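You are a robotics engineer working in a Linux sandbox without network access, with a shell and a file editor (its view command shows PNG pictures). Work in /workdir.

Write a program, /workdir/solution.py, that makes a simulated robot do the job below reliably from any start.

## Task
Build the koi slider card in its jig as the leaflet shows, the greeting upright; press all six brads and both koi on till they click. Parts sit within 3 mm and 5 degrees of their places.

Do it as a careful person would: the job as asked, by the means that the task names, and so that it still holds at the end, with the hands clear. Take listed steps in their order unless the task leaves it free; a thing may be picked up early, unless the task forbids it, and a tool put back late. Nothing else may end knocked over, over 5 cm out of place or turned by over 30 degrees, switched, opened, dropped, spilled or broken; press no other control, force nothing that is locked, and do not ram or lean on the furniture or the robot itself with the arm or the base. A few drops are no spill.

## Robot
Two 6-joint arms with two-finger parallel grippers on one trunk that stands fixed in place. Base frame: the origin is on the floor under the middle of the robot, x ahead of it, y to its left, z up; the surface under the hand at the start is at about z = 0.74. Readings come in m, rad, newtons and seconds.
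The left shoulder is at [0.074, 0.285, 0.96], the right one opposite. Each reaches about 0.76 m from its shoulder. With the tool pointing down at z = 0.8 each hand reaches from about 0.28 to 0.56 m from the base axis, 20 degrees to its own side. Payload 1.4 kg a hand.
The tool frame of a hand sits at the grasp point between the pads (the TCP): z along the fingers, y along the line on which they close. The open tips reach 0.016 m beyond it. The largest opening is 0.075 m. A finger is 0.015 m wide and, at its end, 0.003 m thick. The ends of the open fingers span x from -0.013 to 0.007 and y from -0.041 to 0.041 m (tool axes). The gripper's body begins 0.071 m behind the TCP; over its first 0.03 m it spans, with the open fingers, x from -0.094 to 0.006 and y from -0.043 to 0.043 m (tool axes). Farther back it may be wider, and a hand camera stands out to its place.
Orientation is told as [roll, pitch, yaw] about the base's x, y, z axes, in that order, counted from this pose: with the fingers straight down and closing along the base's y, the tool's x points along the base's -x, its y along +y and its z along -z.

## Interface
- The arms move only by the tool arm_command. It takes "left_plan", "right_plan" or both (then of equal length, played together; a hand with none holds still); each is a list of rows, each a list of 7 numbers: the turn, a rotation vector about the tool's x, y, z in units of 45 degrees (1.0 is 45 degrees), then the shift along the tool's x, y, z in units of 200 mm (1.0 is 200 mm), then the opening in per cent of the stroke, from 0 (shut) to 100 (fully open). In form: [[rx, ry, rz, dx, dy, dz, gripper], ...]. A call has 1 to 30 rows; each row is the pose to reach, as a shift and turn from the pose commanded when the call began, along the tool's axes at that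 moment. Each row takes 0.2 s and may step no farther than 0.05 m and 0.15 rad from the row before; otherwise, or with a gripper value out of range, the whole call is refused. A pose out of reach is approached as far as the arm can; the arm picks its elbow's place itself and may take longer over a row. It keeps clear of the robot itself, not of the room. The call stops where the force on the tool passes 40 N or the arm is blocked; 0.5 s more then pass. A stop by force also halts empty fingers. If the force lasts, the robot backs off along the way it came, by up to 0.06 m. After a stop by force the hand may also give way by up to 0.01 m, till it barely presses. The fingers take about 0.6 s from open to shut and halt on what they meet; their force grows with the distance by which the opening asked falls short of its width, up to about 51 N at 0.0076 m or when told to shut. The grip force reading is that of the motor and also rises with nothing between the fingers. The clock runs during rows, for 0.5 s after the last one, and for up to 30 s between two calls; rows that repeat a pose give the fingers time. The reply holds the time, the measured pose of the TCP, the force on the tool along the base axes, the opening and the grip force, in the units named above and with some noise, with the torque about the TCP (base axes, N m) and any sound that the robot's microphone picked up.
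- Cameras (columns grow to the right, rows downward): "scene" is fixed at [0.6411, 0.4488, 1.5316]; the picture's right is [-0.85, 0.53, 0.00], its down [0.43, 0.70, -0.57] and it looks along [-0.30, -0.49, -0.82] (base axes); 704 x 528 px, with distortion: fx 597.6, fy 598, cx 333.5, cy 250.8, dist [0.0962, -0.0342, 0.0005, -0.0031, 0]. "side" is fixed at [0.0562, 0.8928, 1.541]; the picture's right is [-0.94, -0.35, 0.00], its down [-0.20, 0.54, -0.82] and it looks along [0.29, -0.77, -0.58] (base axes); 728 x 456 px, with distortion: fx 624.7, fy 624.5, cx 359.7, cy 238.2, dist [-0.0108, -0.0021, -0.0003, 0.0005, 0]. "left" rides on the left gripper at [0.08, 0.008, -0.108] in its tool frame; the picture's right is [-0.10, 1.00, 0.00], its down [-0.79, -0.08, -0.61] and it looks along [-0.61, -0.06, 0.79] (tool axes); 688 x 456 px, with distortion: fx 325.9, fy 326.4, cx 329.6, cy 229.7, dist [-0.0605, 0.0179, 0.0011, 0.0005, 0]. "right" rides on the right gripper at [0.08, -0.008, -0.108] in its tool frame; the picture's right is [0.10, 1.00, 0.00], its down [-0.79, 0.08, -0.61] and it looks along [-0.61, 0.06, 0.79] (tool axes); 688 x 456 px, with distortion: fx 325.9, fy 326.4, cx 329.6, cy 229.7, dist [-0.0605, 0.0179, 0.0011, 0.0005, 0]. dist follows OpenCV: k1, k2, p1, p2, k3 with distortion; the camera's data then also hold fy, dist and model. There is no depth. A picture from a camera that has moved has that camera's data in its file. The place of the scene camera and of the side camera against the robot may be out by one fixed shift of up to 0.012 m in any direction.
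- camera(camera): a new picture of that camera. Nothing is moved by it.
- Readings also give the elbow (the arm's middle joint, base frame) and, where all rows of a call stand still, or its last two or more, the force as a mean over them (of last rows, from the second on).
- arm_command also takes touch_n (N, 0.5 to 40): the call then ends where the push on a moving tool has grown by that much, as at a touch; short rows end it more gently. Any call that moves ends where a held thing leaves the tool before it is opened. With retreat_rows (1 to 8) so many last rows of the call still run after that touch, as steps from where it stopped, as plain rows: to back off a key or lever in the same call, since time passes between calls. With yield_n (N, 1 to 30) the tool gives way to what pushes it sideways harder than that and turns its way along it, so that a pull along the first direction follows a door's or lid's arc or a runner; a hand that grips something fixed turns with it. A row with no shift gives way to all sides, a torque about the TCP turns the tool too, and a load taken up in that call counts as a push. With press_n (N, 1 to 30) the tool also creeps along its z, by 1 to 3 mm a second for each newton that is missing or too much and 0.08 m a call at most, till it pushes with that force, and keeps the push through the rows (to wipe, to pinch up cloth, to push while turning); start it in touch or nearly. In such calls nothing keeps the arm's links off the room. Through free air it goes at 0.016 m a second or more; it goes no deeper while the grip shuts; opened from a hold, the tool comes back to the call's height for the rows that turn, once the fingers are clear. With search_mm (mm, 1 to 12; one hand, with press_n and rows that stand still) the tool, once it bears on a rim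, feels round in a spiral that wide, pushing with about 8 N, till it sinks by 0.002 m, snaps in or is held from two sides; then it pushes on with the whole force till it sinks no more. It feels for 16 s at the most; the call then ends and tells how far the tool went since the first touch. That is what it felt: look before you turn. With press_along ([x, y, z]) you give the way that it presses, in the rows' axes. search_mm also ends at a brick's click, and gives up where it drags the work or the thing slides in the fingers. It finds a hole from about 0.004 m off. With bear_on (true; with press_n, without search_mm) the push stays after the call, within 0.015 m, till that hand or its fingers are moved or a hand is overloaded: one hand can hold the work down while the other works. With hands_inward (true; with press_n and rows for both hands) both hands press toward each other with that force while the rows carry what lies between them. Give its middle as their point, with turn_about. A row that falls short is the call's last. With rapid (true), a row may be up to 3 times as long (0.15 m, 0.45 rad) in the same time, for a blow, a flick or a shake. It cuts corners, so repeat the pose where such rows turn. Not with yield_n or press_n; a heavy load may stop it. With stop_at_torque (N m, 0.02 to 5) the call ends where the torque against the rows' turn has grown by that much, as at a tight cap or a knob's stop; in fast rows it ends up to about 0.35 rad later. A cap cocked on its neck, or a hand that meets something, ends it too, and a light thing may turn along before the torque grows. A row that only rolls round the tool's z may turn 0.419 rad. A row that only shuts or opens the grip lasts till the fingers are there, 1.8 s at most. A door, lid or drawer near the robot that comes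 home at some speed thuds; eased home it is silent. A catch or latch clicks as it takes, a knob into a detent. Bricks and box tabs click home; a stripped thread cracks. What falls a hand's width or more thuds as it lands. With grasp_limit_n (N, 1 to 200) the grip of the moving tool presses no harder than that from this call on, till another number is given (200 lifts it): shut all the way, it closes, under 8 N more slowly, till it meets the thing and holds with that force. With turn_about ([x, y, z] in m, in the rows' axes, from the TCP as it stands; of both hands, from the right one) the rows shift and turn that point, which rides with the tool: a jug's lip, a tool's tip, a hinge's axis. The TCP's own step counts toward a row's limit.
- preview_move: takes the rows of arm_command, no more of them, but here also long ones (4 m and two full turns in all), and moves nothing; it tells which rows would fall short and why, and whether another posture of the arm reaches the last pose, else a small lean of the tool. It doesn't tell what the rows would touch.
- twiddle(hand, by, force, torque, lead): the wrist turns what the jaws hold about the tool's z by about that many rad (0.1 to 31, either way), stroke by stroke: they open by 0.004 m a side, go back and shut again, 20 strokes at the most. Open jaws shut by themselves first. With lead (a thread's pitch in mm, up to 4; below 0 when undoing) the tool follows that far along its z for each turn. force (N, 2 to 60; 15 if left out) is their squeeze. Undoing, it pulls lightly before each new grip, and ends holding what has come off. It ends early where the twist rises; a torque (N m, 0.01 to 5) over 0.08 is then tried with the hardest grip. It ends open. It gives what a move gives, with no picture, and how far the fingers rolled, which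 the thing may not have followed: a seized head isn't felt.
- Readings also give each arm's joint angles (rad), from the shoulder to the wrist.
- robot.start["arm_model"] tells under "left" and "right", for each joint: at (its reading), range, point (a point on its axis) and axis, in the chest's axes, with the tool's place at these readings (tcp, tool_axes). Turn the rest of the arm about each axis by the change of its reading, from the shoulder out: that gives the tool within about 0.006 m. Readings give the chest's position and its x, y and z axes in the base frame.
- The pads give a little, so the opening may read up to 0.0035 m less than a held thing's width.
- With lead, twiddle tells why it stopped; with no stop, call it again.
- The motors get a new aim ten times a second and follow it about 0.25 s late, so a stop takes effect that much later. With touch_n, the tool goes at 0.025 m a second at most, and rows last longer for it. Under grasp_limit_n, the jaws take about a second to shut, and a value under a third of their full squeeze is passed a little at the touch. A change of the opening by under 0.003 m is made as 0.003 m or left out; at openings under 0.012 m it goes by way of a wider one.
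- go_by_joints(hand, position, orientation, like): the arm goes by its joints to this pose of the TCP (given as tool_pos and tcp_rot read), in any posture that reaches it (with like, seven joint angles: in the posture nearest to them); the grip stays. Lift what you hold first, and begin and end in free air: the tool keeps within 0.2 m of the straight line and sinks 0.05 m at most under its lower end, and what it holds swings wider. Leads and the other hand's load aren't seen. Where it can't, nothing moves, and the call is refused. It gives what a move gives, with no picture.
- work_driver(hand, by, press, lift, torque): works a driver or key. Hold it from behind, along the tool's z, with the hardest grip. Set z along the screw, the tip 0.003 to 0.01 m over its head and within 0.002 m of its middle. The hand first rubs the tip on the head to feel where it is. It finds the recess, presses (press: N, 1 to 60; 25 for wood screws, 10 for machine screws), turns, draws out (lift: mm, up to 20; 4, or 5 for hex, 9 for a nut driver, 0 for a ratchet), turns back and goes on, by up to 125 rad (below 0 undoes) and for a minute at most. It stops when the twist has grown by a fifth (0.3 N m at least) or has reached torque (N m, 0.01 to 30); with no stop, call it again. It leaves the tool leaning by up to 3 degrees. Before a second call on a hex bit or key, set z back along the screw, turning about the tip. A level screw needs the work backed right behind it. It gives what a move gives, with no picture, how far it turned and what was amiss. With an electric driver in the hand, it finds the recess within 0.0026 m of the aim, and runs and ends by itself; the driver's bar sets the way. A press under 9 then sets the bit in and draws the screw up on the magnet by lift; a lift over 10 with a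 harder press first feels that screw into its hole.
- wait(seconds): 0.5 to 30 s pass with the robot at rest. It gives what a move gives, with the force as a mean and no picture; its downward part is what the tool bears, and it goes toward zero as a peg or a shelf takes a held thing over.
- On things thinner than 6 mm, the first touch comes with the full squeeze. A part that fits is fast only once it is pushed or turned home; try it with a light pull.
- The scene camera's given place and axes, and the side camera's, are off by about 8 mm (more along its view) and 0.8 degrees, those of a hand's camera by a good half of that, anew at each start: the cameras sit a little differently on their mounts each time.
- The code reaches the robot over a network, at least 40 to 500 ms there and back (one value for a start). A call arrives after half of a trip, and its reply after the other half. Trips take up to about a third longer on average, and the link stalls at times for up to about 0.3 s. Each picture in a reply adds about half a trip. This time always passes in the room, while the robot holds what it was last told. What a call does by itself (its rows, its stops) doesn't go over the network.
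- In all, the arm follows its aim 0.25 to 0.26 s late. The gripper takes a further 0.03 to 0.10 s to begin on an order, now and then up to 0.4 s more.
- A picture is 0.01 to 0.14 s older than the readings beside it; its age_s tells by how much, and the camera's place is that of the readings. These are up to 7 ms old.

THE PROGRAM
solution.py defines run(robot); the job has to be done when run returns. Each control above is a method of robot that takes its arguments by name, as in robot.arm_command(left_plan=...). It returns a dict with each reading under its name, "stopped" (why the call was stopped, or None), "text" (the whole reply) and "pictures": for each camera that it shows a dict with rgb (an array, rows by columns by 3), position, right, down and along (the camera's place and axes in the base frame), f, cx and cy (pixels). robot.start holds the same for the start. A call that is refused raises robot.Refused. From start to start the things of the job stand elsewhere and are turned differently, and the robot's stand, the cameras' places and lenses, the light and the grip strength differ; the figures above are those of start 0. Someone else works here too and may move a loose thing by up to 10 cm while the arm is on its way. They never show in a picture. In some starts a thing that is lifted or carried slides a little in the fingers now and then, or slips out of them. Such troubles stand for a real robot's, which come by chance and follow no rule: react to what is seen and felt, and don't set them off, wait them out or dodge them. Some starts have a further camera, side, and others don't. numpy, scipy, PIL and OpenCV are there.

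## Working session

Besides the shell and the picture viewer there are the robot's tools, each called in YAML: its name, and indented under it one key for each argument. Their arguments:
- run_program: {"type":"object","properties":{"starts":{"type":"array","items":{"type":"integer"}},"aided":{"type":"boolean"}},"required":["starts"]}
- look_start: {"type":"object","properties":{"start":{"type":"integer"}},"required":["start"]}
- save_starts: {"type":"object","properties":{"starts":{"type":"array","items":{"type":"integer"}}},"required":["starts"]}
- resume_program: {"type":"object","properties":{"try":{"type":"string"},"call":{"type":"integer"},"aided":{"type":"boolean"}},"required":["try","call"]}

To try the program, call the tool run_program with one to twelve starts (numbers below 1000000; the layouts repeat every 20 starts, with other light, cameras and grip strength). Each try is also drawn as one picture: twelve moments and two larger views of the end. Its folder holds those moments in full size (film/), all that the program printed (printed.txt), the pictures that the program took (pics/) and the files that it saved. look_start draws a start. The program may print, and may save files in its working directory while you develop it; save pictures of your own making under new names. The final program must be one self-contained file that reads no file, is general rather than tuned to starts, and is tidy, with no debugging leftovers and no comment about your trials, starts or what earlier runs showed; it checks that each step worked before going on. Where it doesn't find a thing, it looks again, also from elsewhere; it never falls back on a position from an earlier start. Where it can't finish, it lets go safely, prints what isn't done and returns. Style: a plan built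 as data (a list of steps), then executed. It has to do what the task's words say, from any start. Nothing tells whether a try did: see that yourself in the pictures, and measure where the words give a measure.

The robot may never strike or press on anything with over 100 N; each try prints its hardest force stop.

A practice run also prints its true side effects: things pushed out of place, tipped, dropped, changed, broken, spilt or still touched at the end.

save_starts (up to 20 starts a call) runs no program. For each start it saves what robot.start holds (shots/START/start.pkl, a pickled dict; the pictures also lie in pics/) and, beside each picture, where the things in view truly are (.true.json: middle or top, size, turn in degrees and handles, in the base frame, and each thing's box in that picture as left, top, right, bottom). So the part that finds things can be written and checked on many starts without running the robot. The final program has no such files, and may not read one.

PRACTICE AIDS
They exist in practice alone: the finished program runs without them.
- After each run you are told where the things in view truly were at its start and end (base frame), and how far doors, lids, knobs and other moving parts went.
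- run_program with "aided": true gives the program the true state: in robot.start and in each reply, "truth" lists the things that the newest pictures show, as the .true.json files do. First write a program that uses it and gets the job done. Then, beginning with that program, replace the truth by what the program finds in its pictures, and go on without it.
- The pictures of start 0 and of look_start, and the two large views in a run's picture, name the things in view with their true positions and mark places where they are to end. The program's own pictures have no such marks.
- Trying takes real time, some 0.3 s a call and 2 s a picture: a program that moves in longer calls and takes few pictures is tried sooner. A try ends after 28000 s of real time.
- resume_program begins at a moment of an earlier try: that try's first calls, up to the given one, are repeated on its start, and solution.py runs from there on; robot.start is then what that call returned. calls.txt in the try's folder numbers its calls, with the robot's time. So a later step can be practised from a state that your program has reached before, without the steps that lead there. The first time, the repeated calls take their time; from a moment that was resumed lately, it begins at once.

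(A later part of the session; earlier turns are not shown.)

```bash
cd /workdir/src; cat d_arm.py
```

```text
# ---------------------------------------------------------------- arms

DOWN = np.diag([-1.0, 1.0, -1.0, 1.0])


class Trouble(Exception):
    """A step did not go as planned."""


def tool_pose(place, yaw=0.0, lean=0.0, roll=0.0):
    """Fingers down; lean turns about their closing line (camera down if above 0), roll across it."""
    return frame(place, (0, 0, yaw)) @ frame(vector=(roll, 0, 0)) @ frame(vector=(0, -lean, 0)) @ DOWN


class Arm:
    """One arm: learns from its camera where its tool truly is, and moves the tool there."""
    # How far the arm may differ from its model: joint zeros, sag under load, stand, tool mount.
    FAULTS = np.r_[[0.03] * 6, [0.01] * 6, 25, 25, 8, 0.03, 0.03, 0.05, [2] * 3, [0.01] * 3]
    SCATTER = spread([0.4] * 3, [0.0018] * 3)
    LINK_WEIGHTS = np.array([0, 12, 10, 4.5, 4, 7]) / 1000
    STIFFNESS = np.array([80, 80, 80, 10, 10, 10]) * 1000
    STRAIGHTEST = 0.60           # an elbow that is stretched further may flip over
    EASY_BEND = 0.9              # one that is bent less than this may fall short of its aim

    def __init__(self, robot, side, arms):
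        self.robot, self.side, self.sign, self.reply = robot, side, 1 if side == 'left' else -1, robot.start
        self.arms, model = arms, robot.start['arm_model'][side]
        chest = frame(np.array(robot.start['chest position']) * 1000,
                      Rotation.from_matrix(np.array(robot.start['chest axes']).T).as_rotvec())
        self.joints = [i for i, (low, high) in enumerate(model['range']) if high > low]
        self.zero, self.limits, axes, points = (
            np.array(model[key])[self.joints] for key in ('at', 'range', 'axis', 'point'))
        self.limits = self.limits + (0.03, -0.03)
        self.limits[2, 0] = self.STRAIGHTEST
        self.axes = axes / norm(axes, axis=1)[:, None] @ chest[:3, :3].T
        self.points = put(chest, points * 1000)
        self.tool_at_zero = chest @ frame(np.array(model['tcp']) * 1000,
                                          Rotation.from_matrix(np.array(model['tool_axes']).T).as_rotvec())
        self.stand, self.local = frame((0, 0, -TABLE_HEIGHT - BOARD_THICK)), np.eye(4)
        self.faults, self.fault_doubt, self.records = np.zeros(24), np.eye(24), []
        self.nominal_eye = inv(self.reading) @ View(robot.start['pictures'][side]).pose
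        self.eye, self.eyes = self.nominal_eye, []
        self.command, self.adrift, self.opening = self.reading, False, self.width
        self.clicked, self.failures = False, []

    # Readings

    @property
    def reading(self):
        return frame(np.array(self.reply[self.side + '_tool_pos']) * 1000,
                     Rotation.from_euler('xyz', self.reply[self.side + '_tcp_rot']).as_rotvec()) @ DOWN

    @property
    def width(self):
        return self.reply[self.side + '_width'] * 1000

    @property
    def push(self):
        return self.reply[self.side + '_force'][2]

    @property
    def angles(self):
        rough = np.array(self.reply[self.side + '_joint angles'])[self.joints]
        return self.solve(self.reading[None], rough, self.nominal, margin=-1)[0][0]

    @property
    def tool(self):
        return self.true(self.angles[None])[0][0]

    @property
    def base(self):
        stand = (self.faults * self.FAULTS)[12:18]
        return frame(stand[:3], stand[3:]) @ self.stand

    @property
    def shoulder(self):
        return put(self.base, (*self.points[0, :2], self.points[1, 2]))

    @property
    def heading(self):
        """The turn about the vertical that takes the board's y to the line on which the fingers close."""
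        x, y = self.tool[:2, 1]
        return turn((0, 0, np.arctan2(-x, y)))

    def across(self, doubt):
        axes = np.kron(np.eye(2), self.heading)
        return axes @ doubt @ axes.T

    def ledge(self):
        left, right = (arm.base for arm in self.arms)
        return Thing('ledge', LEDGE, moved(left, gap(left, right) / 2))

    def parking(self, sign):
        """Where the left (1) or the right (-1) hand waits: over its end of the board, if that is beside the shoulder."""
        aside = sign * put(inv(self.stand), (0, 380 * sign, 0))[1]
        return self.stand @ tool_pose((230, np.clip(aside, 300, 440) * sign, TABLE_HEIGHT + 250))

    def hand(self):
        return Thing('hand', fingers(self.width) + BODY, self.tool)

    # Kinematics, each for a batch of postures

    def nominal(self, angles):
        """The tool's pose and the joints' axes and points, as the robot reckons them."""
        pose, axes, points = np.eye(4), [], []
        for axis, point, angle in zip(self.axes, self.points, (angles - self.zero).T):
            link = np.tile(np.eye(4), (len(angles), 1, 1))
            link[:, :3, :3] = turn(angle[:, None] * axis)
            link[:, :3, 3] = point - link[:, :3, :3] @ point
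            pose = pose @ link
            axes.append(pose[:, :3, :3] @ axis)
            points.append(pose[:, :3, :3] @ point + pose[:, :3, 3])
        return pose @ self.tool_at_zero, np.stack(axes, 1), np.stack(points, 1)

    def modelled(self, angles, faults):
        """The same in the board's frame, for an arm with these faults."""
        zeros, sag, stand, mount = (faults * self.FAULTS).reshape(4, 6)
        tool, axes, points = self.nominal(angles)
        middles = (points + np.concatenate([points[:, 1:], tool[:, None, :3, 3]], 1)) / 2
        levers = np.cross(middles[:, None] - points[:, :, None], (0, 0, -1))
        loads = np.einsum('njkc,njc,jk->nj', levers, axes, np.triu(np.ones((6, 6))) * self.LINK_WEIGHTS)
        tool, axes, points = self.nominal(angles + zeros + sag * loads)
        stand = frame(stand[:3], stand[3:]) @ self.stand
        return stand @ tool @ frame(mount[:3], mount[3:]), axes @ stand[:3, :3].T, put(stand, points)

    def true(self, angles):
        tool, axes, points = self.modelled(angles, self.faults)
        return self.local @ tool, axes, points

    def solve(self, goals, start, model, margin=0.0):
        """The joint angles for these tool poses, and which of the poses they reach."""
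        angles, scale = np.broadcast_to(start, (len(goals), 6)), np.array([1, 1, 1, 200, 200, 200])
        low, high = self.limits[:, 0] + margin, self.limits[:, 1] - margin
        for _ in range(25):
            tool, axes, points = model(angles)
            error = gap(tool, goals) * scale
            slope = np.concatenate([np.cross(axes, tool[:, None, :3, 3] - points), axes], 2) * scale
            for _ in range(2):
                step = np.linalg.solve(slope @ slope.transpose(0, 2, 1) + 10 * np.eye(6), slope @ error[..., None])[..., 0]
                slope[(angles <= low) & (step < 0) | (angles >= high) & (step > 0)] = 0
            before, angles = angles, np.clip(
                angles + step / np.maximum(1, np.abs(step).max(1, keepdims=True) / 0.3), low, high)
            if np.abs(angles - before).max() < 1e-5:
                break
        return angles, norm(error, axis=1) < 0.1

    def leeway(self, tools):
        """How far the gripper's body and fingertips stay ahead of what the robot keeps clear round its trunk."""
        ahead = (inv(self.base) @ tools)[:, 0]
        return np.minimum(ahead @ (-32, 0, -136, 1) - 15 * abs(ahead[:, 1]) - 235,
                          ahead @ (12, 0, 15, 1) - 45 * abs(ahead[:, 1]) - 155)

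    def may_reach(self, tools):
        """A quick test that rules out tool poses: too tilted, too far, or too near the robot or its other hand."""
        other = self.parking(-self.sign)[:2, 3]
        usable = ((tools[:, 2, 2] < -0.5) & (self.leeway(tools) > -35)
                  & (norm(tools[:, :3] @ (-44, 0, -240, 1) - self.shoulder, axis=1) < 550)
                  & (norm(tools[:, :2] @ (0, 0, -130, 1) - other, axis=1) > 230))
        usable[usable] = self.overlap(tools[usable]) == 0
        return usable

    def overlap(self, tools):
        """How far the hand would have to move away from the robot to keep a safe distance from the ledge."""
        local = inv(self.ledge().pose) @ tools
        x, z = (local[..., i, :3] @ OPEN_HAND.T + local[..., i, 3:] for i in (0, 2))
        return ((LEDGE_FRONT + 8 - x) * ((LEDGE_Z[0] - 3 < z) & (z < LEDGE_Z[1] + 3))).max(-1).clip(0)

    def off_ledge(self, tools, least=0.0):
        tools = np.array(tools)
        tools[..., :3, 3] += np.maximum(self.overlap(tools), least)[..., None] * self.stand[:3, 0]
        return tools

    def postures(self, goals, margin=0.06):
        """Elbow-up joint angles for true tool poses, and which of the poses are in reach."""
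        goals = np.asarray(goals)
        local = inv(self.stand) @ goals
        away = local[:, :3, 3] - self.points[0]
        bearing = np.arctan2(away[:, 1], away[:, 0])
        roll = (bearing - np.arctan2(local[:, 0, 1] * -1, local[:, 1, 1]) + np.pi) % (2 * np.pi) - np.pi
        start = np.tile([0, 0.7, 1.3, 0.9, np.pi / 2, 0], (len(goals), 1))
        start[:, [0, 5]] = np.c_[bearing, np.clip(roll, -2, 2)] * np.sign(self.axes[0, 2])
        return self.solve(goals, start, self.true, margin)

    # Learning from pictures

    def camera_slopes(self, angles):
        cameras = self.modelled(angles, self.faults)[0] @ self.eye
        slopes = [gap(cameras, self.modelled(angles, self.faults + nudge)[0] @ self.eye) / 1e-3
                  for nudge in np.eye(24) * 1e-3]
        return cameras, np.stack(slopes, 2)

    def camera_doubt(self):
        slope = self.camera_slopes(self.angles[None])[1][0]
        return slope @ self.fault_doubt @ slope.T + self.SCATTER

    def learn(self, fit):
        """Refits the arm's faults to all camera poses found so far, the given one included."""
        weight = fit.information @ inv(np.eye(6) + self.SCATTER @ fit.information)
        self.records.append((self.angles, fit.pose, weight))
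        angles, found, weights = map(np.array, zip(*self.records))
        for _ in range(3 if len(self.records) < 8 else 1):
            cameras, slopes = self.camera_slopes(angles)
            errors = gap(cameras, found)
            misfit = np.einsum('ni,nij,nj->n', errors, weights, errors)
            trust = np.where(np.arange(len(errors)) < len(errors) - 1, 1 / (1 + misfit / 30), 1)
            weighted = slopes.transpose(0, 2, 1) @ weights * trust[:, None, None]
            self.fault_doubt = inv((weighted @ slopes).sum(0) + np.eye(24))
            self.faults = self.faults + self.fault_doubt @ (np.einsum('nij,nj->i', weighted, errors) - self.faults)
        self.local = fit.pose @ inv(self.modelled(angles[-1:], self.faults)[0][0] @ self.eye)

    def picture(self):
        view = View(self.robot.camera(camera=self.side)['pictures'][self.side])
        view.pose = self.tool @ self.eye
        return view

    def sight_fingers(self, view):
        """Refines the camera's place on the hand from the outline of the open fingers."""
        hand, nominal = self.hand(), self.tool @ self.nominal_eye
        tips = Thing('tips', hand.solids[:10], hand.pose)
        hand.solids = hand.solids[10:]
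        fit = view.fit([tips, hand], [tips], view, spread([4.5] * 3, [0.005] * 3), (25, 15, 8, 4, 3), nominal)
        if fit.seen > 80 and fit.support > 0.6:
            self.eyes.append(gap(self.nominal_eye, inv(hand.pose) @ fit.pose))
            self.eye = moved(self.nominal_eye, np.median(self.eyes, 0))
        view.pose = hand.pose @ self.eye

    # Moving

    def play(self, poses, **options):
        """Sends nominal tool poses as rows; a call that is cut short is trouble."""
        for first in range(0, len(poses), 30):
            steps = gap(np.eye(4), inv(self.command) @ np.array(poses[first:first + 30]))
            rows = [[*(step[3:] / (np.pi / 4)), *(step[:3] / 200), 100 * min(self.opening / STROKE, 1)]
                    for step in steps]
            try:
                self.reply = self.robot.arm_command(**{self.side + '_plan': np.array(rows).tolist()}, **options)
            except self.robot.Refused as refusal:
                raise Trouble(f'a move was refused ({refusal})') from None
            self.clicked |= any(sound in str(self.reply.get('heard')) for sound in ('snap', 'click'))
            self.command = poses[first:first + 30][-1]
            if self.reply['stopped'] or 'out of reach' in self.reply['text']:
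                self.command, self.adrift = self.reading, True
                raise Trouble(f"the {self.side} arm was stopped ({self.reply['stopped'] or 'out of reach'})")

    def glide(self, end, pace, still=1):
        """Shifts the command straight to a nominal pose, by pace mm a row."""
        step = gap(self.command, end)
        count = int(max(norm(step[:3]) / pace, norm(step[3:]) / 0.12)) + 1
        self.play([moved(self.command, step * (i + 1) / count) for i in range(count)] + [end] * still)

    def aim(self, goal):
        """The nominal pose at which the tool is truly at the goal."""
        angles, reached = self.solve(self.off_ledge([goal]), self.angles, self.true)
        if not reached.all():
            raise Trouble(f"out of the {self.side} arm's reach")
        return self.nominal(angles)[0][0]

    def move(self, goal, pace=15):
        self.glide(self.aim(goal), pace)

    def travel(self, goal):
        """Takes the tool to a true pose by way of the joints; its height and tilt change evenly."""
        self.local = np.eye(4)
        (last,), reached = self.postures([goal], 0)
        if not reached.all():
            raise Trouble(f"out of the {self.side} arm's reach")
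        share = np.linspace(0, 1, 41)
        angles = self.angles + share[:, None] * (last - self.angles)
        poses = self.true(angles)[0]
        poses[:, 2, 3] = np.interp(share, (0, 1), poses[[0, -1], 2, 3])
        up = poses[0, 2, :3] + share[:, None] * (poses[-1, 2, :3] - poses[0, 2, :3])
        up = np.einsum('nij,nj->ni', poses[:, :3, :3], up / norm(up, axis=1)[:, None])
        poses[:, :3, :3] = turn(np.cross(up, (0, 0, 1))) @ poses[:, :3, :3]
        leeway = self.leeway(poses)
        wanted = np.minimum(np.minimum(leeway[0] + 200 * share, leeway[-1] + 200 * (1 - share)), 10)
        poses = self.off_ledge(poses, wanted - leeway)
        bend = np.minimum(np.minimum(angles[0, 2] + 2 * share, last[2] + 2 * (1 - share)), 0.8)
        angles = self.solve(poses, angles, self.true, np.outer(bend - self.STRAIGHTEST, np.eye(6)[2]))[0]
        poses = self.nominal(angles)[0]
        steps = gap(poses[:-1], poses[1:])
        rows = np.r_[0, np.cumsum(np.max([norm(steps[:, :3], axis=1) / 40, norm(steps[:, 3:], axis=1) / 0.135,
                                          np.abs(np.diff(angles[:, :3], axis=0)).max(1) / 0.12 + 1e-6], 0))]
        speeds = np.minimum(np.arange(rows[-1] + 2, 0, -1) / 3, 1)
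        share, known = np.interp(np.cumsum(speeds) / speeds.sum() * rows[-1], rows, share), share
        offset = gap(poses[0], self.command)
        poses = self.nominal(np.array([np.interp(share, known, joint) for joint in angles.T]).T)[0]
        poses = [moved(pose, (1 - part) * offset) for pose, part in zip(poses, share)]
        self.play(poses + poses[-1:] * 2)

    def lower(self, goal, step, guided=0.0):
        """Creeps down to a true pose and gives the height that is left where it bears on something.

        It never turns back, so the joints' friction stays the same. It steers out the lag
        except over the last guided mm, where pins lead the way.
        """
        free, before = 0.0, np.inf
        while True:
            miss, lag = gap(self.tool, goal), gap(self.command, self.reading)[2]
            height = -miss[2]
            if before - height > 1.5:
                free = max(min(lag, 12), 0)
            if height < 0.7 or lag > max(12, free + 7) or lag > max(6, free + 2) and self.push > 4.5:
                return height
            miss *= (0.7, 0.7, 0, 0.5, 0.5, 0.7) if height > guided else np.zeros(6)
            miss[2], before = -np.clip(height, 1.2, step), height
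            self.glide(moved(self.command, gap(self.reading, self.aim(moved(self.tool, miss)))), 4.5, still=2)

    def sweep(self, goal):
        """Slides the tool straight to a true pose in short steps, steering out the lag."""
        start = self.tool
        way = gap(start, goal)
        for share in np.linspace(0, 1, int(norm(way[:3]) / 6) + 2)[1:]:
            self.glide(moved(self.command, 0.7 * gap(self.reading, self.aim(moved(start, share * way)))), 3)

    def press(self, point, force):
        """Bears straight down at a point and eases off again: each joint aims as far ahead as its share of the force asks."""
        angles = self.angles
        _, axes, points = self.true(angles[None])
        torques = -force * np.cross(axes[0], point - points[0])[:, 2]
        shares = np.interp(np.arange(25), (-1, 12, 15, 23), (0.1, 1, 1, 0.1))
        self.play(list(self.nominal(angles + np.outer(shares, torques / self.STIFFNESS))[0]))

    def relax(self):
        self.glide(self.reading, 8)

    def grip(self, opening, **options):
        self.opening = opening
        self.play([self.command], **options)
```

```bash
cd /workdir/src; cat e_scene.py
```

```text
# ---------------------------------------------------------------- finding things

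@dataclass(frozen=True)
class Grip:
    width: float                 # between the pads
    tips: tuple = (-1.5, 0.45)   # how far over the part's underside the fingertips may end, best first
    offsets: tuple = (0,)        # where along the part's length their middle may be
    yaws: tuple = (90, 270)      # of the tool, in degrees
    cost: float = 0.0
    roll_cost: float = 0.0       # for a part that the pads of a rolled tool would cock


@dataclass(frozen=True)
class Kind:
    count: int
    turns: float                 # the turn after which it looks the same; 0 if round
    heights: tuple               # at which it may lie
    grips: list
    drop: float = 0.0            # how far over its seat it may be let go

    @property
    def width(self):
        return min(grip.width for grip in self.grips)

    @property
    def long(self):
        return len(self.grips[0].offsets) > 1


LOW, RACKED = (0, -BOARD_THICK), (RAIL_TOP, 0, -BOARD_THICK)
ALONG = (0, -22, 22, -32, 32, -45, 45, -60, 60)
BESIDE_NOTCH = [Grip(42, offsets=(-29, 29, -45, 45, -60, 60))]
KINDS = {
    'strip': Kind(3, np.pi, RACKED, [Grip(16, offsets=ALONG)], 9),
    'mint band': Kind(1, 2 * np.pi, RACKED, BESIDE_NOTCH, 7),
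    'teal band': Kind(1, np.pi, RACKED, BESIDE_NOTCH, 7),
    'blue band': Kind(1, 2 * np.pi, RACKED, BESIDE_NOTCH, 7),
    'banner': Kind(1, np.pi, RACKED, [Grip(20, offsets=ALONG)], 4),
    'lily pad': Kind(2, 0, RACKED, [Grip(33, yaws=tuple(np.linspace(90, 450, 14, endpoint=False)))], 4),
    'koi': Kind(2, 2 * np.pi, (8,) + LOW, [Grip(50, (3,), (3,), (0, 180)), Grip(23.6, (5,), (-2.5,), cost=1)]),
    'slider': Kind(2, 0, LOW, [Grip(10, (6.5,), roll_cost=4)]),
    'brad': Kind(6, 0, LOW, [Grip(14, (2.2, 3.3, 4.4))]),
}
WORK_AREA = ((BOARD_X[0] - 120, LEAFLET_FOOT), (BOARD_Y[0] - 120, BOARD_Y[1] + 120))
BRAD_AREA = ((WORK_AREA[0][0], LEAFLET_FOOT + 100), WORK_AREA[1])
BRAD_MIDDLE, OVERTURN = (0, 0, 4.5), frame((0, 0, BRAD_TOP), (np.pi, 0, 0))
# A brad stands, lies on its head, lies on its side or leans on an edge; each with how unlikely that is.
BRAD_RESTS = [(np.eye(3), 0), (turn((np.pi, 0, 0)), 3)] + [
    (turn((0, 0, yaw)) @ turn((slant, 0, 0)), odds)
    for slant, odds in ((np.pi / 2, 4), (0.7, 8)) for yaw in np.radians(np.arange(0, 360, 10))]
# How a part may differ from a guess at its pose, if it lies level and if it rests on an edge.
LEVEL, TIPPED = spread(20, 20, 0.3, 0.002, 0.002, 0.3), spread(3, 3, 1, 0.12, 0.12, 0.05)
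# Tool poses from which the left hand looks the board over: x, y, z, yaw, lean. The right mirrors them.
SURVEY = [(-60, 60, 190, 0, 0), (-130, 230, 170, 0, 0.2), (-40, 320, 130, 0, -0.25),
          (-40, 260, 150, 1.57, 0), (-40, 110, 130, 1.57, 0.3), (0, 20, 70, 1.57, -0.3),
          (-40, 90, 130, -1.57, -0.3), (0, -20, 70, -1.57, 0.3), (-150, 60, 70, -0.8, 0), (20, 60, 70, 0, -0.4)]


def lay_brad(outlines, heights, relief):
    """The misfit and the pose of the resting brad that suits these outlines best."""
    turns, odds = map(np.array, zip(*BRAD_RESTS))
    corners, found = turns @ SHAPES['brad'][0][0].T, []
    slope = np.vstack([weights @ normals for normals, _, weights in outlines])
    misses = np.vstack([weights @ (offsets - (normals @ corners).max(2)).T for normals, offsets, weights in outlines])
    for height in heights:
        z = height - corners[:, 2].min(1)
        rest = misses - slope[:, 2:] * z
        xy = np.linalg.lstsq(slope[:, :2], rest, rcond=None)[0]
        under = relief.at((xy.T + (turns @ BRAD_MIDDLE)[:, :2])[:, None] + ring(4)) - height
        borne = (np.abs(under).min(1) < 1.5) & (under.max(1) < 2.5)
        misfit = ((slope[:, :2] @ xy - rest) ** 2).sum(0) / len(outlines) + odds + 20 * ~borne
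        k = misfit.argmin()
        found.append((misfit[k], frame((*xy[:, k], z[k]), Rotation.from_matrix(turns[k]).as_rotvec())))
    return min(found, key=lambda option: option[0])


class Scene:
    """What lies where on the board, as the hands' cameras have shown it."""

    def __init__(self, robot):
        self.robot = robot
        self.arms = []
        self.arms += [Arm(robot, side, self.arms) for side in ('left', 'right')]
        self.jig = Thing('jig', jig(), np.eye(4))
        self.loose, self.built, self.glimpsed = [], [], []
        self.held, self.in_hand, self.working, self.lost = None, None, None, None

    @property
    def things(self):
        return [self.jig] + self.built + self.loose

    def park(self, arm):
        self.rise(arm, 110)
        arm.travel(arm.parking(arm.sign))

    def rise(self, arm, height):
        """Lifts the tool straight up to this height, or as near to it as the arm reaches.

        After a stop the robot's aim is known only once the hand hangs free again.
        """
        tool = arm.tool
        goals = np.array([raised(tool, lift) for lift in np.arange(height - tool[2, 3], 2, -10)])
        if len(goals):
            reached = arm.solve(goals, arm.angles, arm.true)[1]
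            if reached.any():
                arm.move(goals[reached][0])
        if arm.adrift:
            arm.play([arm.command] * 3)
            arm.command, arm.adrift = arm.reading, False
            self.rise(arm, height)

    def use(self, arm):
        if self.working not in (arm, None):
            self.park(self.working)
        self.working = arm

    def find_board(self):
        """Finds the card roughly; if the first pictures miss it, again with the arms drawn in."""
        pictures = self.robot.start['pictures']
        for _ in range(3):
            hits = []
            for picture in pictures.values():
                view = View(picture)
                view.pose = self.arms[0].stand @ view.pose
                hits.append(view.find_card(((50, 950), (-650, 650)), np.radians(np.arange(-40, 41, 4))))
            score, pose = max(hits, key=lambda hit: hit[0])
            located = score > 0.6
            for arm in self.arms:
                if located:
                    arm.stand = inv(pose) @ arm.stand
                self.park(arm)
            if located:
                return
            pictures = {name: self.robot.camera(camera=name)['pictures'][name] for name in pictures}
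        raise Trouble('the base card is not in sight')

    def look(self, arm, landmarks=()):
        """Takes a picture with the hand's camera and finds that camera's pose from what is fixed and the landmarks."""
        view = arm.picture()
        if arm.width > STROKE - 1 and len(arm.eyes) < 9:
            arm.sight_fingers(view)
        view.hide(arm.hand())
        view.hide(arm.ledge())
        expected, doubt = view.pose, arm.camera_doubt()
        if not arm.records:
            score, pose = view.find_card(((-220, 220), (-220, 220)), np.radians(np.arange(-12, 13, 2)))
            if score < 0.45:
                return None
            view.pose = inv(pose) @ view.pose
        self.follow_hand(arm)
        view.balance(self.things)
        unsure, first = 8 * np.sqrt(np.trace(doubt[:3, :3])), view.pose
        fixed = [thing for thing in (self.jig, *self.built, *landmarks) if thing is not self.held]
        fit = view.fit(self.things, fixed, view, doubt, [reach for reach in (25, 15, 9, 5) if reach < unsure] + [4, 3], expected)
        if fit.support < 0.65:
            view.pose = first
            wider = view.fit(self.things, fixed, view, 6 * doubt, (20, 12, 7, 4, 3), expected)
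            fit = wider if wider.support > fit.support + 0.08 else fit
        view.pose = fit.pose
        if fit.seen > 30 and fit.support > 0.5:
            arm.learn(fit)
        elif unsure > 20 or fit.seen > 100 and fit.support < 0.35:
            return None
        else:
            view.pose = expected
        self.follow_hand(arm)
        return view

    def follow_hand(self, arm):
        if self.held:
            self.held.pose = arm.tool @ self.in_hand

    def others(self, part):
        return [thing for thing in self.things if thing is not part]

    def around(self, part, margin, headroom):
        """The relief of all but the part. A band tips off its strip at a touch, so it counts as so much higher."""
        return Relief([replace(thing, pose=raised(thing.pose, headroom * thing.kind.endswith('band')))
                       for thing in self.others(part)], margin)

    def fit_part(self, view, part, doubt, reaches):
        if not KINDS[part.kind].turns:
            doubt = doubt * np.outer(*[(1, 1, 1, 0.1, 0.1, 0.001)] * 2)
        return view.fit(self.others(part) + [part], [part], part, doubt, reaches)

    def measure(self, view, part, relief):
        """Fits a part to the picture, level at each height where it may lie and as it would settle; keeps the best."""
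        start, points = frame(part.pose[:3, 3], (0, 0, np.arctan2(*part.pose[1::-1, 0]))), UNDERSIDES[part.kind]
        best = Fit(start, np.zeros((6, 6)), 0, 0.0)

        def air(pose):
            return (put(pose, points)[:, 2] - relief.at(put(pose, points))).min()

        def seen_at(pose, height):
            ray = put(pose, (0, 0, 3)) - view.pose[:3, 3]
            return moved(pose, ray * (height - pose[2, 3]) / ray[2])

        def guesses():
            heights = {*KINDS[part.kind].heights, round(start[2, 3] - air(start))}
            for height in sorted(heights, key=lambda height: abs(height - start[2, 3])):
                yield seen_at(start, height), LEVEL
            settled = relief.settle(seen_at(best.pose, relief.settle(best.pose, points)[2, 3]), points)
            if tilt(settled) > 0.04 and best.support > 0.25:
                yield settled, TIPPED
        for part.pose, doubt in guesses():
            fit = self.fit_part(view, part, doubt, (12, 6, 3, 3))
            borne = abs(air(part.pose)) < 2.5
            if not borne:
                fit.support *= 0.7
            if fit.worth >= 1.05 * best.worth:
                best = fit
            if borne and fit.support > 0.9:
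                break
        part.pose = best.pose
        if part.kind == 'banner' and self.sure(best) and view.reading_way(part.pose) < -0.05:
            part.pose = part.pose @ frame(vector=(0, 0, np.pi))
        return best

    @staticmethod
    def sure(fit):
        return (fit.seen >= 25 and fit.support > 0.65
                and np.linalg.eigvalsh(inv(inv(fit.information + inv(LEVEL))[:2, :2]))[0] > 2)

    def missing(self):
        kinds = [thing.kind for thing in self.things]
        return [name for name, kind in KINDS.items() if kinds.count(name) < kind.count]

    def update(self, view):
        """Measures the loose parts anew, forgets those that are gone and adds those not known yet."""
        self.update_brads(view)
        for part in [part for part in self.loose if part.kind != 'brad' and part is not self.held]:
            seen, before = len(view.edges(self.things, [part])[0]), part.pose
            if seen >= max(25, 0.5 * part.seen):
                fit = self.measure(view, part, Relief(self.others(part)))
                if self.sure(fit):
                    part.seen = fit.seen
                else:
                    part.pose = before
                    if fit.support < 0.4 and seen >= 35:
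                        self.loose.remove(part)
        for name in self.missing():
            if name != 'brad':
                self.discover(view, name)

    def update_brads(self, view):
        """Gives each outline of a brad to the known brad that it suits, or to a new one.

        One beyond the leaflet's foot may be a drawing: it counts only once three pictures agree on it.
        """
        brads = [part for part in self.loose + self.glimpsed if part.kind == 'brad' and part is not self.held]
        rest = [thing for thing in self.things if thing not in brads]
        relief, sighted, pinned = Relief(rest), [], [part for part in self.built if part.kind == 'brad']
        for place, outline in view.brads(rest):
            near = [brad for brad in brads if norm(brad.pose[:2, 3] - place[:2]) < 30 and brad not in sighted]
            heights = {*LOW, *relief.at(place + np.c_[ring(8), np.zeros(24)]).clip(None, 13)}
            options = [(*lay_brad(brad.outlines[-7:] + [outline], heights, relief), brad) for brad in near]
            misfit, pose, brad = min(options, key=lambda option: option[0], default=(np.inf, None, None))
            if misfit > 45:
                (misfit, pose), brad = lay_brad([outline], heights, relief), Thing('brad', SHAPES['brad'], None)
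            inside = all(low < at < high for at, (low, high) in zip(pose[:2, 3], BRAD_AREA))
            if misfit < 45 and inside and all(norm(gap(other.pose, pose)[:2]) > 9 for other in sighted + pinned):
                brad.pose = pose
                brad.outlines.append(outline)
                sighted.append(brad)
        for brad in [brad for brad in sighted if brad not in self.loose]:
            self.glimpsed = [other for other in self.glimpsed if other is not brad]
            if brad.pose[0, 3] > LEAFLET_FOOT and len(brad.outlines) < 3:
                self.glimpsed.append(brad)
            else:
                self.loose = [part for part in self.loose if part in sighted or part not in brads
                              or norm(gap(part.pose, brad.pose)[:2]) > 11] + [brad]

    def discover(self, view, name):
        kind = KINDS[name]
        grain, step = (2.5, 5) if kind.long else (1.5, 15)
        yaws = np.arange(-kind.turns / 2, kind.turns / 2 + 0.01, np.radians(step))
        for pose in view.spot(SHAPES[name], self.things, kind.heights[0], WORK_AREA, yaws, grain):
            part = Thing(name, SHAPES[name], pose)
            fit = self.measure(view, part, Relief(self.things))
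            before_robot = put(inv(self.arms[0].base), part.corners())[:, 0].min() > LEDGE_FRONT
            twins = view.draw([other for other in self.things if other.kind == name])[0] > 0
            if self.sure(fit) and before_robot and name in self.missing() and twins[view.draw([part])[0] > 0].mean() < 0.4:
                part.seen = fit.seen
                self.loose.append(part)

    def viewpoint(self, arm, x, y, z, yaw, lean):
        """The survey's pose, drawn in towards the shoulder as far as the arm needs."""
        pose = tool_pose((x, y * arm.sign, z), yaw * arm.sign, lean)
        inward = (put(arm.stand, arm.points[0] + (230, 0, 0)) - pose[:3, 3]) * (1, 1, 0)
        goals = [moved(pose, inward * share) for share in np.linspace(0, 1, 11)]
        angles, reached = arm.postures(goals)
        reached &= angles[:, 2] > Arm.EASY_BEND
        return goals[reached.argmax()] if reached.any() else None

    def views_of(self, point):
        """Yields pictures of a point from up to three sides."""
        yaws = np.radians(np.arange(-180, 180, 30))
        relief, choices = Relief(self.things + [self.arms[0].ledge()], 5), []
        for arm, lean in itertools.product(self.arms, (0, -0.5, 0.5)):
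            tools = aloft([tool_pose(point, yaw, lean) for yaw in yaws], OPEN_HAND, 60)
            tools[:, :2, 3] -= tools[:, :2, 2] * ((tools[:, 2, 3] - point[2]) / -tools[:, 2, 2])[:, None]
            costs = posture_costs(arm, tools, relief.room(tools, np.vstack([OPEN_HAND, SIGHT])) > 3)
            choices += [(cost + 2 * (arm is not self.working), yaw, arm, tool)
                        for cost, yaw, tool in zip(costs, yaws, tools) if cost < np.inf]
        for _ in range(3):
            if choices:
                _, yaw, arm, tool = min(choices, key=lambda choice: choice[0])
                choices = [choice for choice in choices if choice[2] is arm and choice[3] is not tool]
                choices = [(cost + 2 * max(np.cos(other - yaw), 0), other, arm, tool) for cost, other, _, tool in choices]
                self.use(arm)
                self.rise(arm, 60)
                arm.opening = STROKE
                arm.travel(tool)
                view = self.look(arm)
                if view:
                    yield view

    def look_around(self, point):
        for view in self.views_of(point):
            self.update(view)

    def survey(self, sought=None):
        """Looks the whole board over, or only till no part of the sought kind is missing."""
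        self.glimpsed = []
        for arm in sorted(self.arms, key=lambda arm: arm is not self.working):
            self.use(arm)
            self.rise(arm, 70)
            arm.opening = STROKE
            for station in SURVEY:
                goal = self.viewpoint(arm, *station)
                if goal is not None:
                    arm.travel(goal)
                    view = self.look(arm)
                    if view and len(arm.records) > 1:
                        self.update(view)
                        if sought and sought not in self.missing():
                            return
```

```bash
cd /workdir/src; cat f_plan.py
```

```text
# ---------------------------------------------------------------- choosing a move

CARRY_HEIGHT = 42
GAP_TO_PICK, GAP_TO_LEAVE, GREATEST_DROP = 8, 5, 5.5
SPINS = np.array([frame(vector=(0, 0, spin)) for spin in np.radians(np.arange(0, 360, 15))])
# Tilts in degrees at which a brad is let go to right it, and the cost of the work that is then left.
RIGHTING = {0: 0, 15: 0.1, 28: 0.4, 90: 4, 100: 4.3, 108: 4.8}
# How far along the tool's z the middle of a brad may lie while it is turned, and what that costs.
TURNING_DEPTHS = {13: 0, 15: 0.2}
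# Points of the pads (x and z) and heights along a brad at which the two may meet, and what they cost.
PINCHES = {(0, 13): 0, (0, 14.5): 0.2, (5, 14.5): 0.3, (-5, 14.5): 0.3, (-6, 11): 0.4}
PINCH_HEIGHTS = {4.5: 0, 7: 0.2, 2: 0.3, 9: 0.9}
# Its holes let a long part go onto its pins tipped towards the robot, which lengthens the reach.
SLANT, SLANT_COST = frame(vector=(0, np.radians(-10), 0)), 3
# A long part is shoved with two fingers, so that it does not turn.
SHOVE_LENGTHS, SHOVE_OPENINGS = (70, 35), {False: 0, True: 58}


@dataclass
class Move:
    arm: Arm
    part: Thing
    hold: np.ndarray             # the tool's pose in the part's frame
    width: float                 # between the pads
    seat: np.ndarray             # the part's pose at the end
    cost: float
    action: str = 'set down'     # to be gripped anew; or 'seat' it for good, or 'shove' it without a grip
    origin: np.ndarray = None    # the part's pose when it was gripped


def tilt_cost(lean, roll):
    return 0.4 * abs(lean) + 1.5 * np.maximum(lean, 0) ** 2 + 2.6 * abs(roll)


def tilts(lean_step, rolls):
    """Pairs of the tool's lean and roll, the most upright first."""
    pairs = itertools.product(np.arange(-40, 51, lean_step), np.union1d(rolls, np.negative(rolls)))
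    return sorted(np.radians(list(pairs)), key=lambda pair: tilt_cost(*pair))


def level_holds(grip):
    """Yields the holds for a level part and their costs, tilt by tilt of the tool."""
    for lean, roll in tilts(10, (0, 6, 10, 14, 18)):
        found = []
        for yaw, offset, (rank, tip) in itertools.product(np.radians(grip.yaws), grip.offsets, enumerate(grip.tips)):
            pose = tool_pose((0, 0, 0), yaw, lean, roll)
            ends = put(pose, [[(x, s * grip.width / 2, PAD_END) for x in (-PAD_HALF, PAD_HALF)] for s in (-1, 1)])
            corner = ends[:, ends[0, :, 2].argmin()]
            middle = (ends.mean((0, 1)) + corner.mean(0) * abs(lean)) / (1 + abs(lean))
            pose = moved(pose, (-middle[0], offset - middle[1], tip - corner[:, 2].max()))
            end = put(inv(pose), (0, 87 * np.sign(pose[1, 0]), 3))
            end_unseen = len(grip.offsets) > 1 and 80 - end[0] < 0.1 * (108 + end[2])
            found.append((pose, abs(offset) / 100 + rank + end_unseen + grip.cost + grip.roll_cost * abs(roll)))
        yield tilt_cost(lean, roll) + grip.cost, *map(np.array, zip(*found))


def turning_holds():
    """Holds on a brad's middle, across its axis, from all round the closing line."""
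    for depth, cost in TURNING_DEPTHS.items():
        holds = np.array([tool_pose(BRAD_MIDDLE, np.pi / 2, lean) @ frame((0, 0, -depth))
                          for lean in np.radians(np.arange(0, 360, 5))])
        yield cost, holds, np.full(len(holds), cost)


def pinching_holds():
    """Yields holds with one point of the pads on the origin, tilt by tilt of the tool."""
    for lean, roll in tilts(5, (0, 5, 10, 15, 20)):
        holds = [tool_pose((0, 0, 0), 0, lean, roll) @ frame((-x, 0, -z)) for x, z in PINCHES]
        yield tilt_cost(lean, roll), np.array(holds), np.array(list(PINCHES.values()))


def alike(name, poses):
    """These poses and, of a slider or a brad, all turns of them about its axis."""
    poses = np.reshape(poses, (-1, 1, 4, 4))
    return (poses @ SPINS if name in ('slider', 'brad') else poses).reshape(-1, 4, 4)


def aloft(tools, points, height=CARRY_HEIGHT):
    """The tool poses lifted till these points, in the tool's frame, are all that high."""
    tools = np.array(tools)
    tools[..., 2, 3] = height - (tools[..., 2, :3] @ points.T).min(-1)
    return tools


def posture_costs(arm, tools, usable):
    """What it costs the arm to take each of these tool poses and the pose above it."""
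    costs = np.full(len(tools), np.inf)
    usable = usable & arm.may_reach(tools)
    if usable.any():
        tools = np.vstack([tools[usable], arm.off_ledge(aloft(tools[usable], OPEN_HAND))])
        angles, reached = arm.postures(tools)
        cramped = np.clip((10 - arm.leeway(tools)) / 25, 0, None)
        slack = np.minimum(angles - arm.limits[:, 0], arm.limits[:, 1] - angles).min(1)
        stretch = 2 * np.clip((Arm.EASY_BEND - angles[:, 2]) / 0.25, 0, None) ** 2
        cost = np.clip(0.25 - slack, 0, 1) + stretch + cramped + 0.05 * np.abs(angles[:, 5])
        for failed in arm.failures:
            cost += 0.6 * (norm(gap(tools, failed) * (1, 1, 1, 50, 50, 50), axis=1) < 15)
        cost[~reached] = np.inf
        costs[usable] = cost.reshape(2, -1).max(0)
    return costs


def hand_cost(tools):
    return tilt_cost(np.arctan2(-tools[:, 2, 0], -tools[:, 2, 2]), np.arcsin(tools[:, 2, 1].clip(-1, 1))) / 2


def may_hold(arm, tools):
    return arm.may_reach(tools) & (abs(tools[:, 2, 1]) < 0.35)


def release_costs(arm, tools, relief, width, greatest_drop):
    """What it costs to let go at these tool poses, or as far above them as the fingers need."""
    points = np.vstack([hand_points(width + more) for more in (0, GAP_TO_LEAVE)])
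    drop, possible = np.full(len(tools), np.inf), may_hold(arm, tools)
    drop[possible] = np.clip(0.5 - relief.room(tools[possible], points), 0, None)
    tools, usable = tools.copy(), drop <= greatest_drop
    tools[usable, 2, 3] += drop[usable]
    return posture_costs(arm, tools, usable) + drop / 10 + hand_cost(tools)


def grip_costs(arm, part, tools, reliefs, width):
    """What it costs to grip at these tool poses; it costs more where it is tight, askew or out of sight."""
    points = np.vstack([hand_points(width + more) for more in (0, GAP_TO_PICK)])
    skew = abs(np.sin(2 * np.arccos((tools[:, :3, 1] @ part.pose[:3, 2]).clip(-1, 1)))) / 2
    usable, (close, wide) = may_hold(arm, tools) & (skew < 0.35), reliefs
    usable[usable] = close.room(tools[usable], points) > 0.4
    costs = posture_costs(arm, tools, usable)
    usable = costs < np.inf
    costs[usable] += 1.0 * (wide.room(tools[usable], points) < 0.4) + 1.5 * (wide.room(tools[usable], SIGHT) < 0)
    return 0.6 * costs + hand_cost(tools) + 2 * skew * (tilt(part.pose) > 0.2)


def choose_move(scene, starts, seats, holds, width, greatest_drop, seat_costs=0.0, least=np.inf):
    """The cheapest way for one arm to take a part from one of its poses in starts to one of the seats."""
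    best = None
    ledge = scene.arms[0].ledge()
    around = {part: (Relief(scene.others(part), 1, part), Relief(scene.others(part) + [ledge], 4, part))
              for part in starts}
    at_seat = Relief([thing for thing in scene.things if thing not in starts or len(starts) > 1], 1)
    for floor, ways, way_costs in holds:
        if floor > least:
            break
        for arm in scene.arms:
            if not may_hold(arm, (seats[:, None] @ ways).reshape(-1, 4, 4)).any():
                continue
            grips = [(part, grip) for part, poses in starts.items() for grip in poses[:, None] @ ways]
            picking = np.hstack([grip_costs(arm, part, (poses[:, None] @ ways).reshape(-1, 4, 4), around[part], width)
                                 for part, poses in starts.items()]).reshape(len(grips), -1)
            picking += way_costs + 0.1 * (arm is not scene.working)
            worthy = np.flatnonzero(picking.min(0) < least)
            if not len(worthy):
                continue
            releases = seats[:, None] @ ways[worthy]
            placing = release_costs(arm, releases.reshape(-1, 4, 4), at_seat, width, greatest_drop)
            placing = (placing.reshape(len(seats), -1).T + seat_costs).T
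            costs = picking[:, worthy] + placing.min(0)
            i, j = np.unravel_index(costs.argmin(), costs.shape)
            if costs[i, j] < least:
                (part, grip), least = grips[i], costs[i, j]
                hold = inv(part.pose) @ grip[worthy[j]]
                best = Move(arm, part, hold, width, releases[placing[:, j].argmin(), j] @ inv(hold), least)
    return best


def carry(scene, parts, seats, greatest_drop, seat_costs=0.0, least=np.inf):
    """The cheapest way to take one of these level parts to one of the seats."""
    name, best = parts[0].kind, None
    for grip in KINDS[name].grips:
        best = choose_move(scene, {part: alike(name, part.pose) for part in parts}, alike(name, seats), level_holds(grip),
                           grip.width, greatest_drop, seat_costs, best.cost if best else least) or best
    return best


def free_places(scene, part):
    """Level poses at which the part can be set down: in the racks, or where the arms reach the board best."""
    kind, others = KINDS[part.kind], scene.others(part)
    corners = np.vstack([corners for corners, _ in part.solids])
    footprint = (np.linspace(0, 1, 25)[:, None, None] * corners).reshape(-1, 3)
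    relief = Relief(others, 12 if kind.long else 22)
    places = [frame((x, y, 0)) for x in range(-175, 71, 35) for y in range(-315, 316, 35)]
    places = [place for place in places if relief.at(put(place, footprint)).max() <= 0]
    chosen = []
    for side in (-1, 1):
        handy = put(scene.arms[0].base, (390, 130 * side, TABLE_HEIGHT))
        places.sort(key=lambda place: norm(place[:3, 3] - handy))
        chosen, places = chosen + places[:2], places[2:]
    relief = Relief(others, 12)
    for ((near, far), y), inward in itertools.product(RACKS, (20, 0)) if kind.long else ():
        racked = [frame((x, y - inward * np.sign(y), RAIL_TOP)) for x in np.arange(near + kind.width / 2, far - 30, 10)]
        chosen += [place for place in racked if relief.at(put(place, footprint)).max() <= RAIL_TOP + 0.5][:4:3]
    return chosen


def resting_place(scene, arm, origin):
    """Where the held part can be put down as it is gripped. A small part is not balanced on its stand again."""
    part = scene.held
    places = np.array([origin, *alike(part.kind, free_places(scene, part))])
    costs = release_costs(arm, places @ inv(scene.in_hand), Relief(scene.others(part), 1), arm.width, GREATEST_DROP)
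    costs[0] += -0.5 if KINDS[part.kind].long else 2
    return places[costs.argmin()]


def righting_move(scene, brad):
    """Stands a tipped brad up, or lays it ready for that; if no grip allows either, moves it as it lies."""
    places = free_places(scene, brad)
    ends = [(frame(place[:3, 3], (0, 0, np.radians(yaw))) @ frame(vector=(np.radians(slant * sign), 0, 0)), cost)
            for place in places[::2] for sign in (-1, 1) for slant, cost in RIGHTING.items()
            for yaw in (range(0, 360, 30) if slant < 45 else (90, 270))]
    seats, costs = map(np.array, zip(*ends))
    seats[:, 2, 3] = -(seats[:, 2, :3] @ brad.solids[0][0].T).min(1)
    move = choose_move(scene, {brad: alike('brad', brad.pose)}, seats, turning_holds(), KINDS['brad'].width,
                       GREATEST_DROP, costs)
    return move or shift(scene, [brad], places)


def shift(scene, parts, places):
    """Takes one of the parts, as it lies, to one of the places. A brad is pinched wherever the pads get at it."""
    if parts[0].kind != 'brad':
        return carry(scene, parts, places, GREATEST_DROP)
    best = None
    for brad, (height, cost) in itertools.product(parts, PINCH_HEIGHTS.items()):
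        point = put(brad.pose, (0, 0, height))
        seats = [raised(place, point[2] - brad.corners()[:, 2].min()) for place in places]
        best = choose_move(scene, {brad: alike('brad', frame(point))}, alike('brad', seats), pinching_holds(),
                           KINDS['brad'].width, GREATEST_DROP, cost, best.cost if best else np.inf) or best
    return best


def shoving_holds(long):
    """Tool poses with a point of the fingers' camera side on or just over the origin, and that side facing along -x."""
    holds = []
    for lean, roll, depth in itertools.product(range(0, 50, 5), (0,) if long else range(-55, 56, 5), (6, 9, 12)):
        pose = tool_pose((0, 0, 0), 0, *np.radians((lean, roll))) @ frame((-PAD_HALF, 0, depth - PAD_END))
        holds += [frame((0, 0, lift), (0, 0, -np.arctan2(-pose[1, 0], -pose[0, 0]))) @ pose for lift in (0, 1, 2)]
    return np.array(holds)


def shove(scene, part):
    """The push along whatever bears it that brings a part, which no hand can grip, nearest to a shoulder."""
    long, corners, best = KINDS[part.kind].long, part.corners(), None
    middle, (bottom, top) = corners.mean(0), np.sort(corners[:, 2])[[0, -1]]
    footprint = middle + (np.linspace(0, 0.8, 25)[:, None, None] * (corners - middle)).reshape(-1, 3)
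    ground, around = Relief(scene.others(part)), Relief(scene.others(part), 1, part)
    holds, points = shoving_holds(long), hand_points(SHOVE_OPENINGS[long])
    lanes = (frame(vector=(0, 0, gap(np.eye(4), part.pose)[5])) @ SPINS[::12]) if long else SPINS
    for arm, lane, length in itertools.product(scene.arms, lanes, SHOVE_LENGTHS):
        way = -lane[:3, 0]
        slides = np.outer(np.arange(0, length + 1, 7), way)
        gain = norm(middle - arm.shoulder) - norm(middle + slides[-1] - arm.shoulder)
        if gain < 10 or abs(ground.at(footprint + slides[:, None]).max(1) - bottom).max() > 2.5:
            continue
        behind = middle + way * (((corners - middle) @ way).min() - 3)
        tools = moved(lane, (*behind[:2], min(top, bottom + 8))) @ holds
        usable = arm.may_reach(tools)
        for slide in slides:
            usable[usable] = around.room(frame(slide) @ tools[usable], points) > 0.5
        costs = posture_costs(arm, tools, usable) + hand_cost(tools) + tools[:, 2] @ (0, 0, PAD_END, 1) / 5 - gain / 10
        if costs.min() < (best.cost if best else np.inf):
            hold = inv(part.pose) @ tools[costs.argmin()]
            best = Move(arm, part, hold, SHOVE_OPENINGS[long], moved(part.pose, slides[-1]), costs.min(), 'shove')
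    return best


def relay(scene, parts, stops, onward, stages):
    """The first move of a way that leads over so many stops at most; onward gives the best move on from some stops."""
    stops, goals = list(stops), []
    while stops and (last := onward(stops)):
        stops.remove(last.part)
        goals.append(last.part.pose)
        if first := shift(scene, parts, goals[-1:]):
            return first
    if goals and stages > 1:
        return relay(scene, parts, stops, lambda stops: shift(scene, stops, goals), stages - 1)
    return None


def level_move(scene, parts, seat):
    """The move that takes a level part to the seat or, where that is awkward or can't be made, to a stop on the way."""
    name, kind, places = parts[0].kind, KINDS[parts[0].kind], free_places(scene, parts[0])
    seats, costs = ([seat, seat @ SLANT], (0, SLANT_COST)) if kind.long else ([seat], 0)
    direct = carry(scene, parts, seats, kind.drop, costs)
    if direct:
        direct.action = 'seat'
        if direct.cost < 1.5:
            return direct
    elif not shift(scene, parts, places):
        return None
    least, stages = (direct.cost - 0.9, 1) if direct else (np.inf, 2)
    stops = [Thing(name, SHAPES[name], place) for place in places]
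    return relay(scene, parts, stops, lambda stops: carry(scene, stops, seats, kind.drop, costs, least), stages) or direct


def next_move(scene, parts, seat):
    """The move that brings one of the parts nearest to sitting at the seat, or None."""
    level = [part for part in parts if part.kind != 'brad' or tilt(part.pose) < 0.2]
    moves = itertools.chain([level_move(scene, level, seat)] if level else [],
                            (righting_move(scene, part) for part in parts if part not in level),
                            (shove(scene, part) for part in parts))
    return next(filter(None, moves), None)
```

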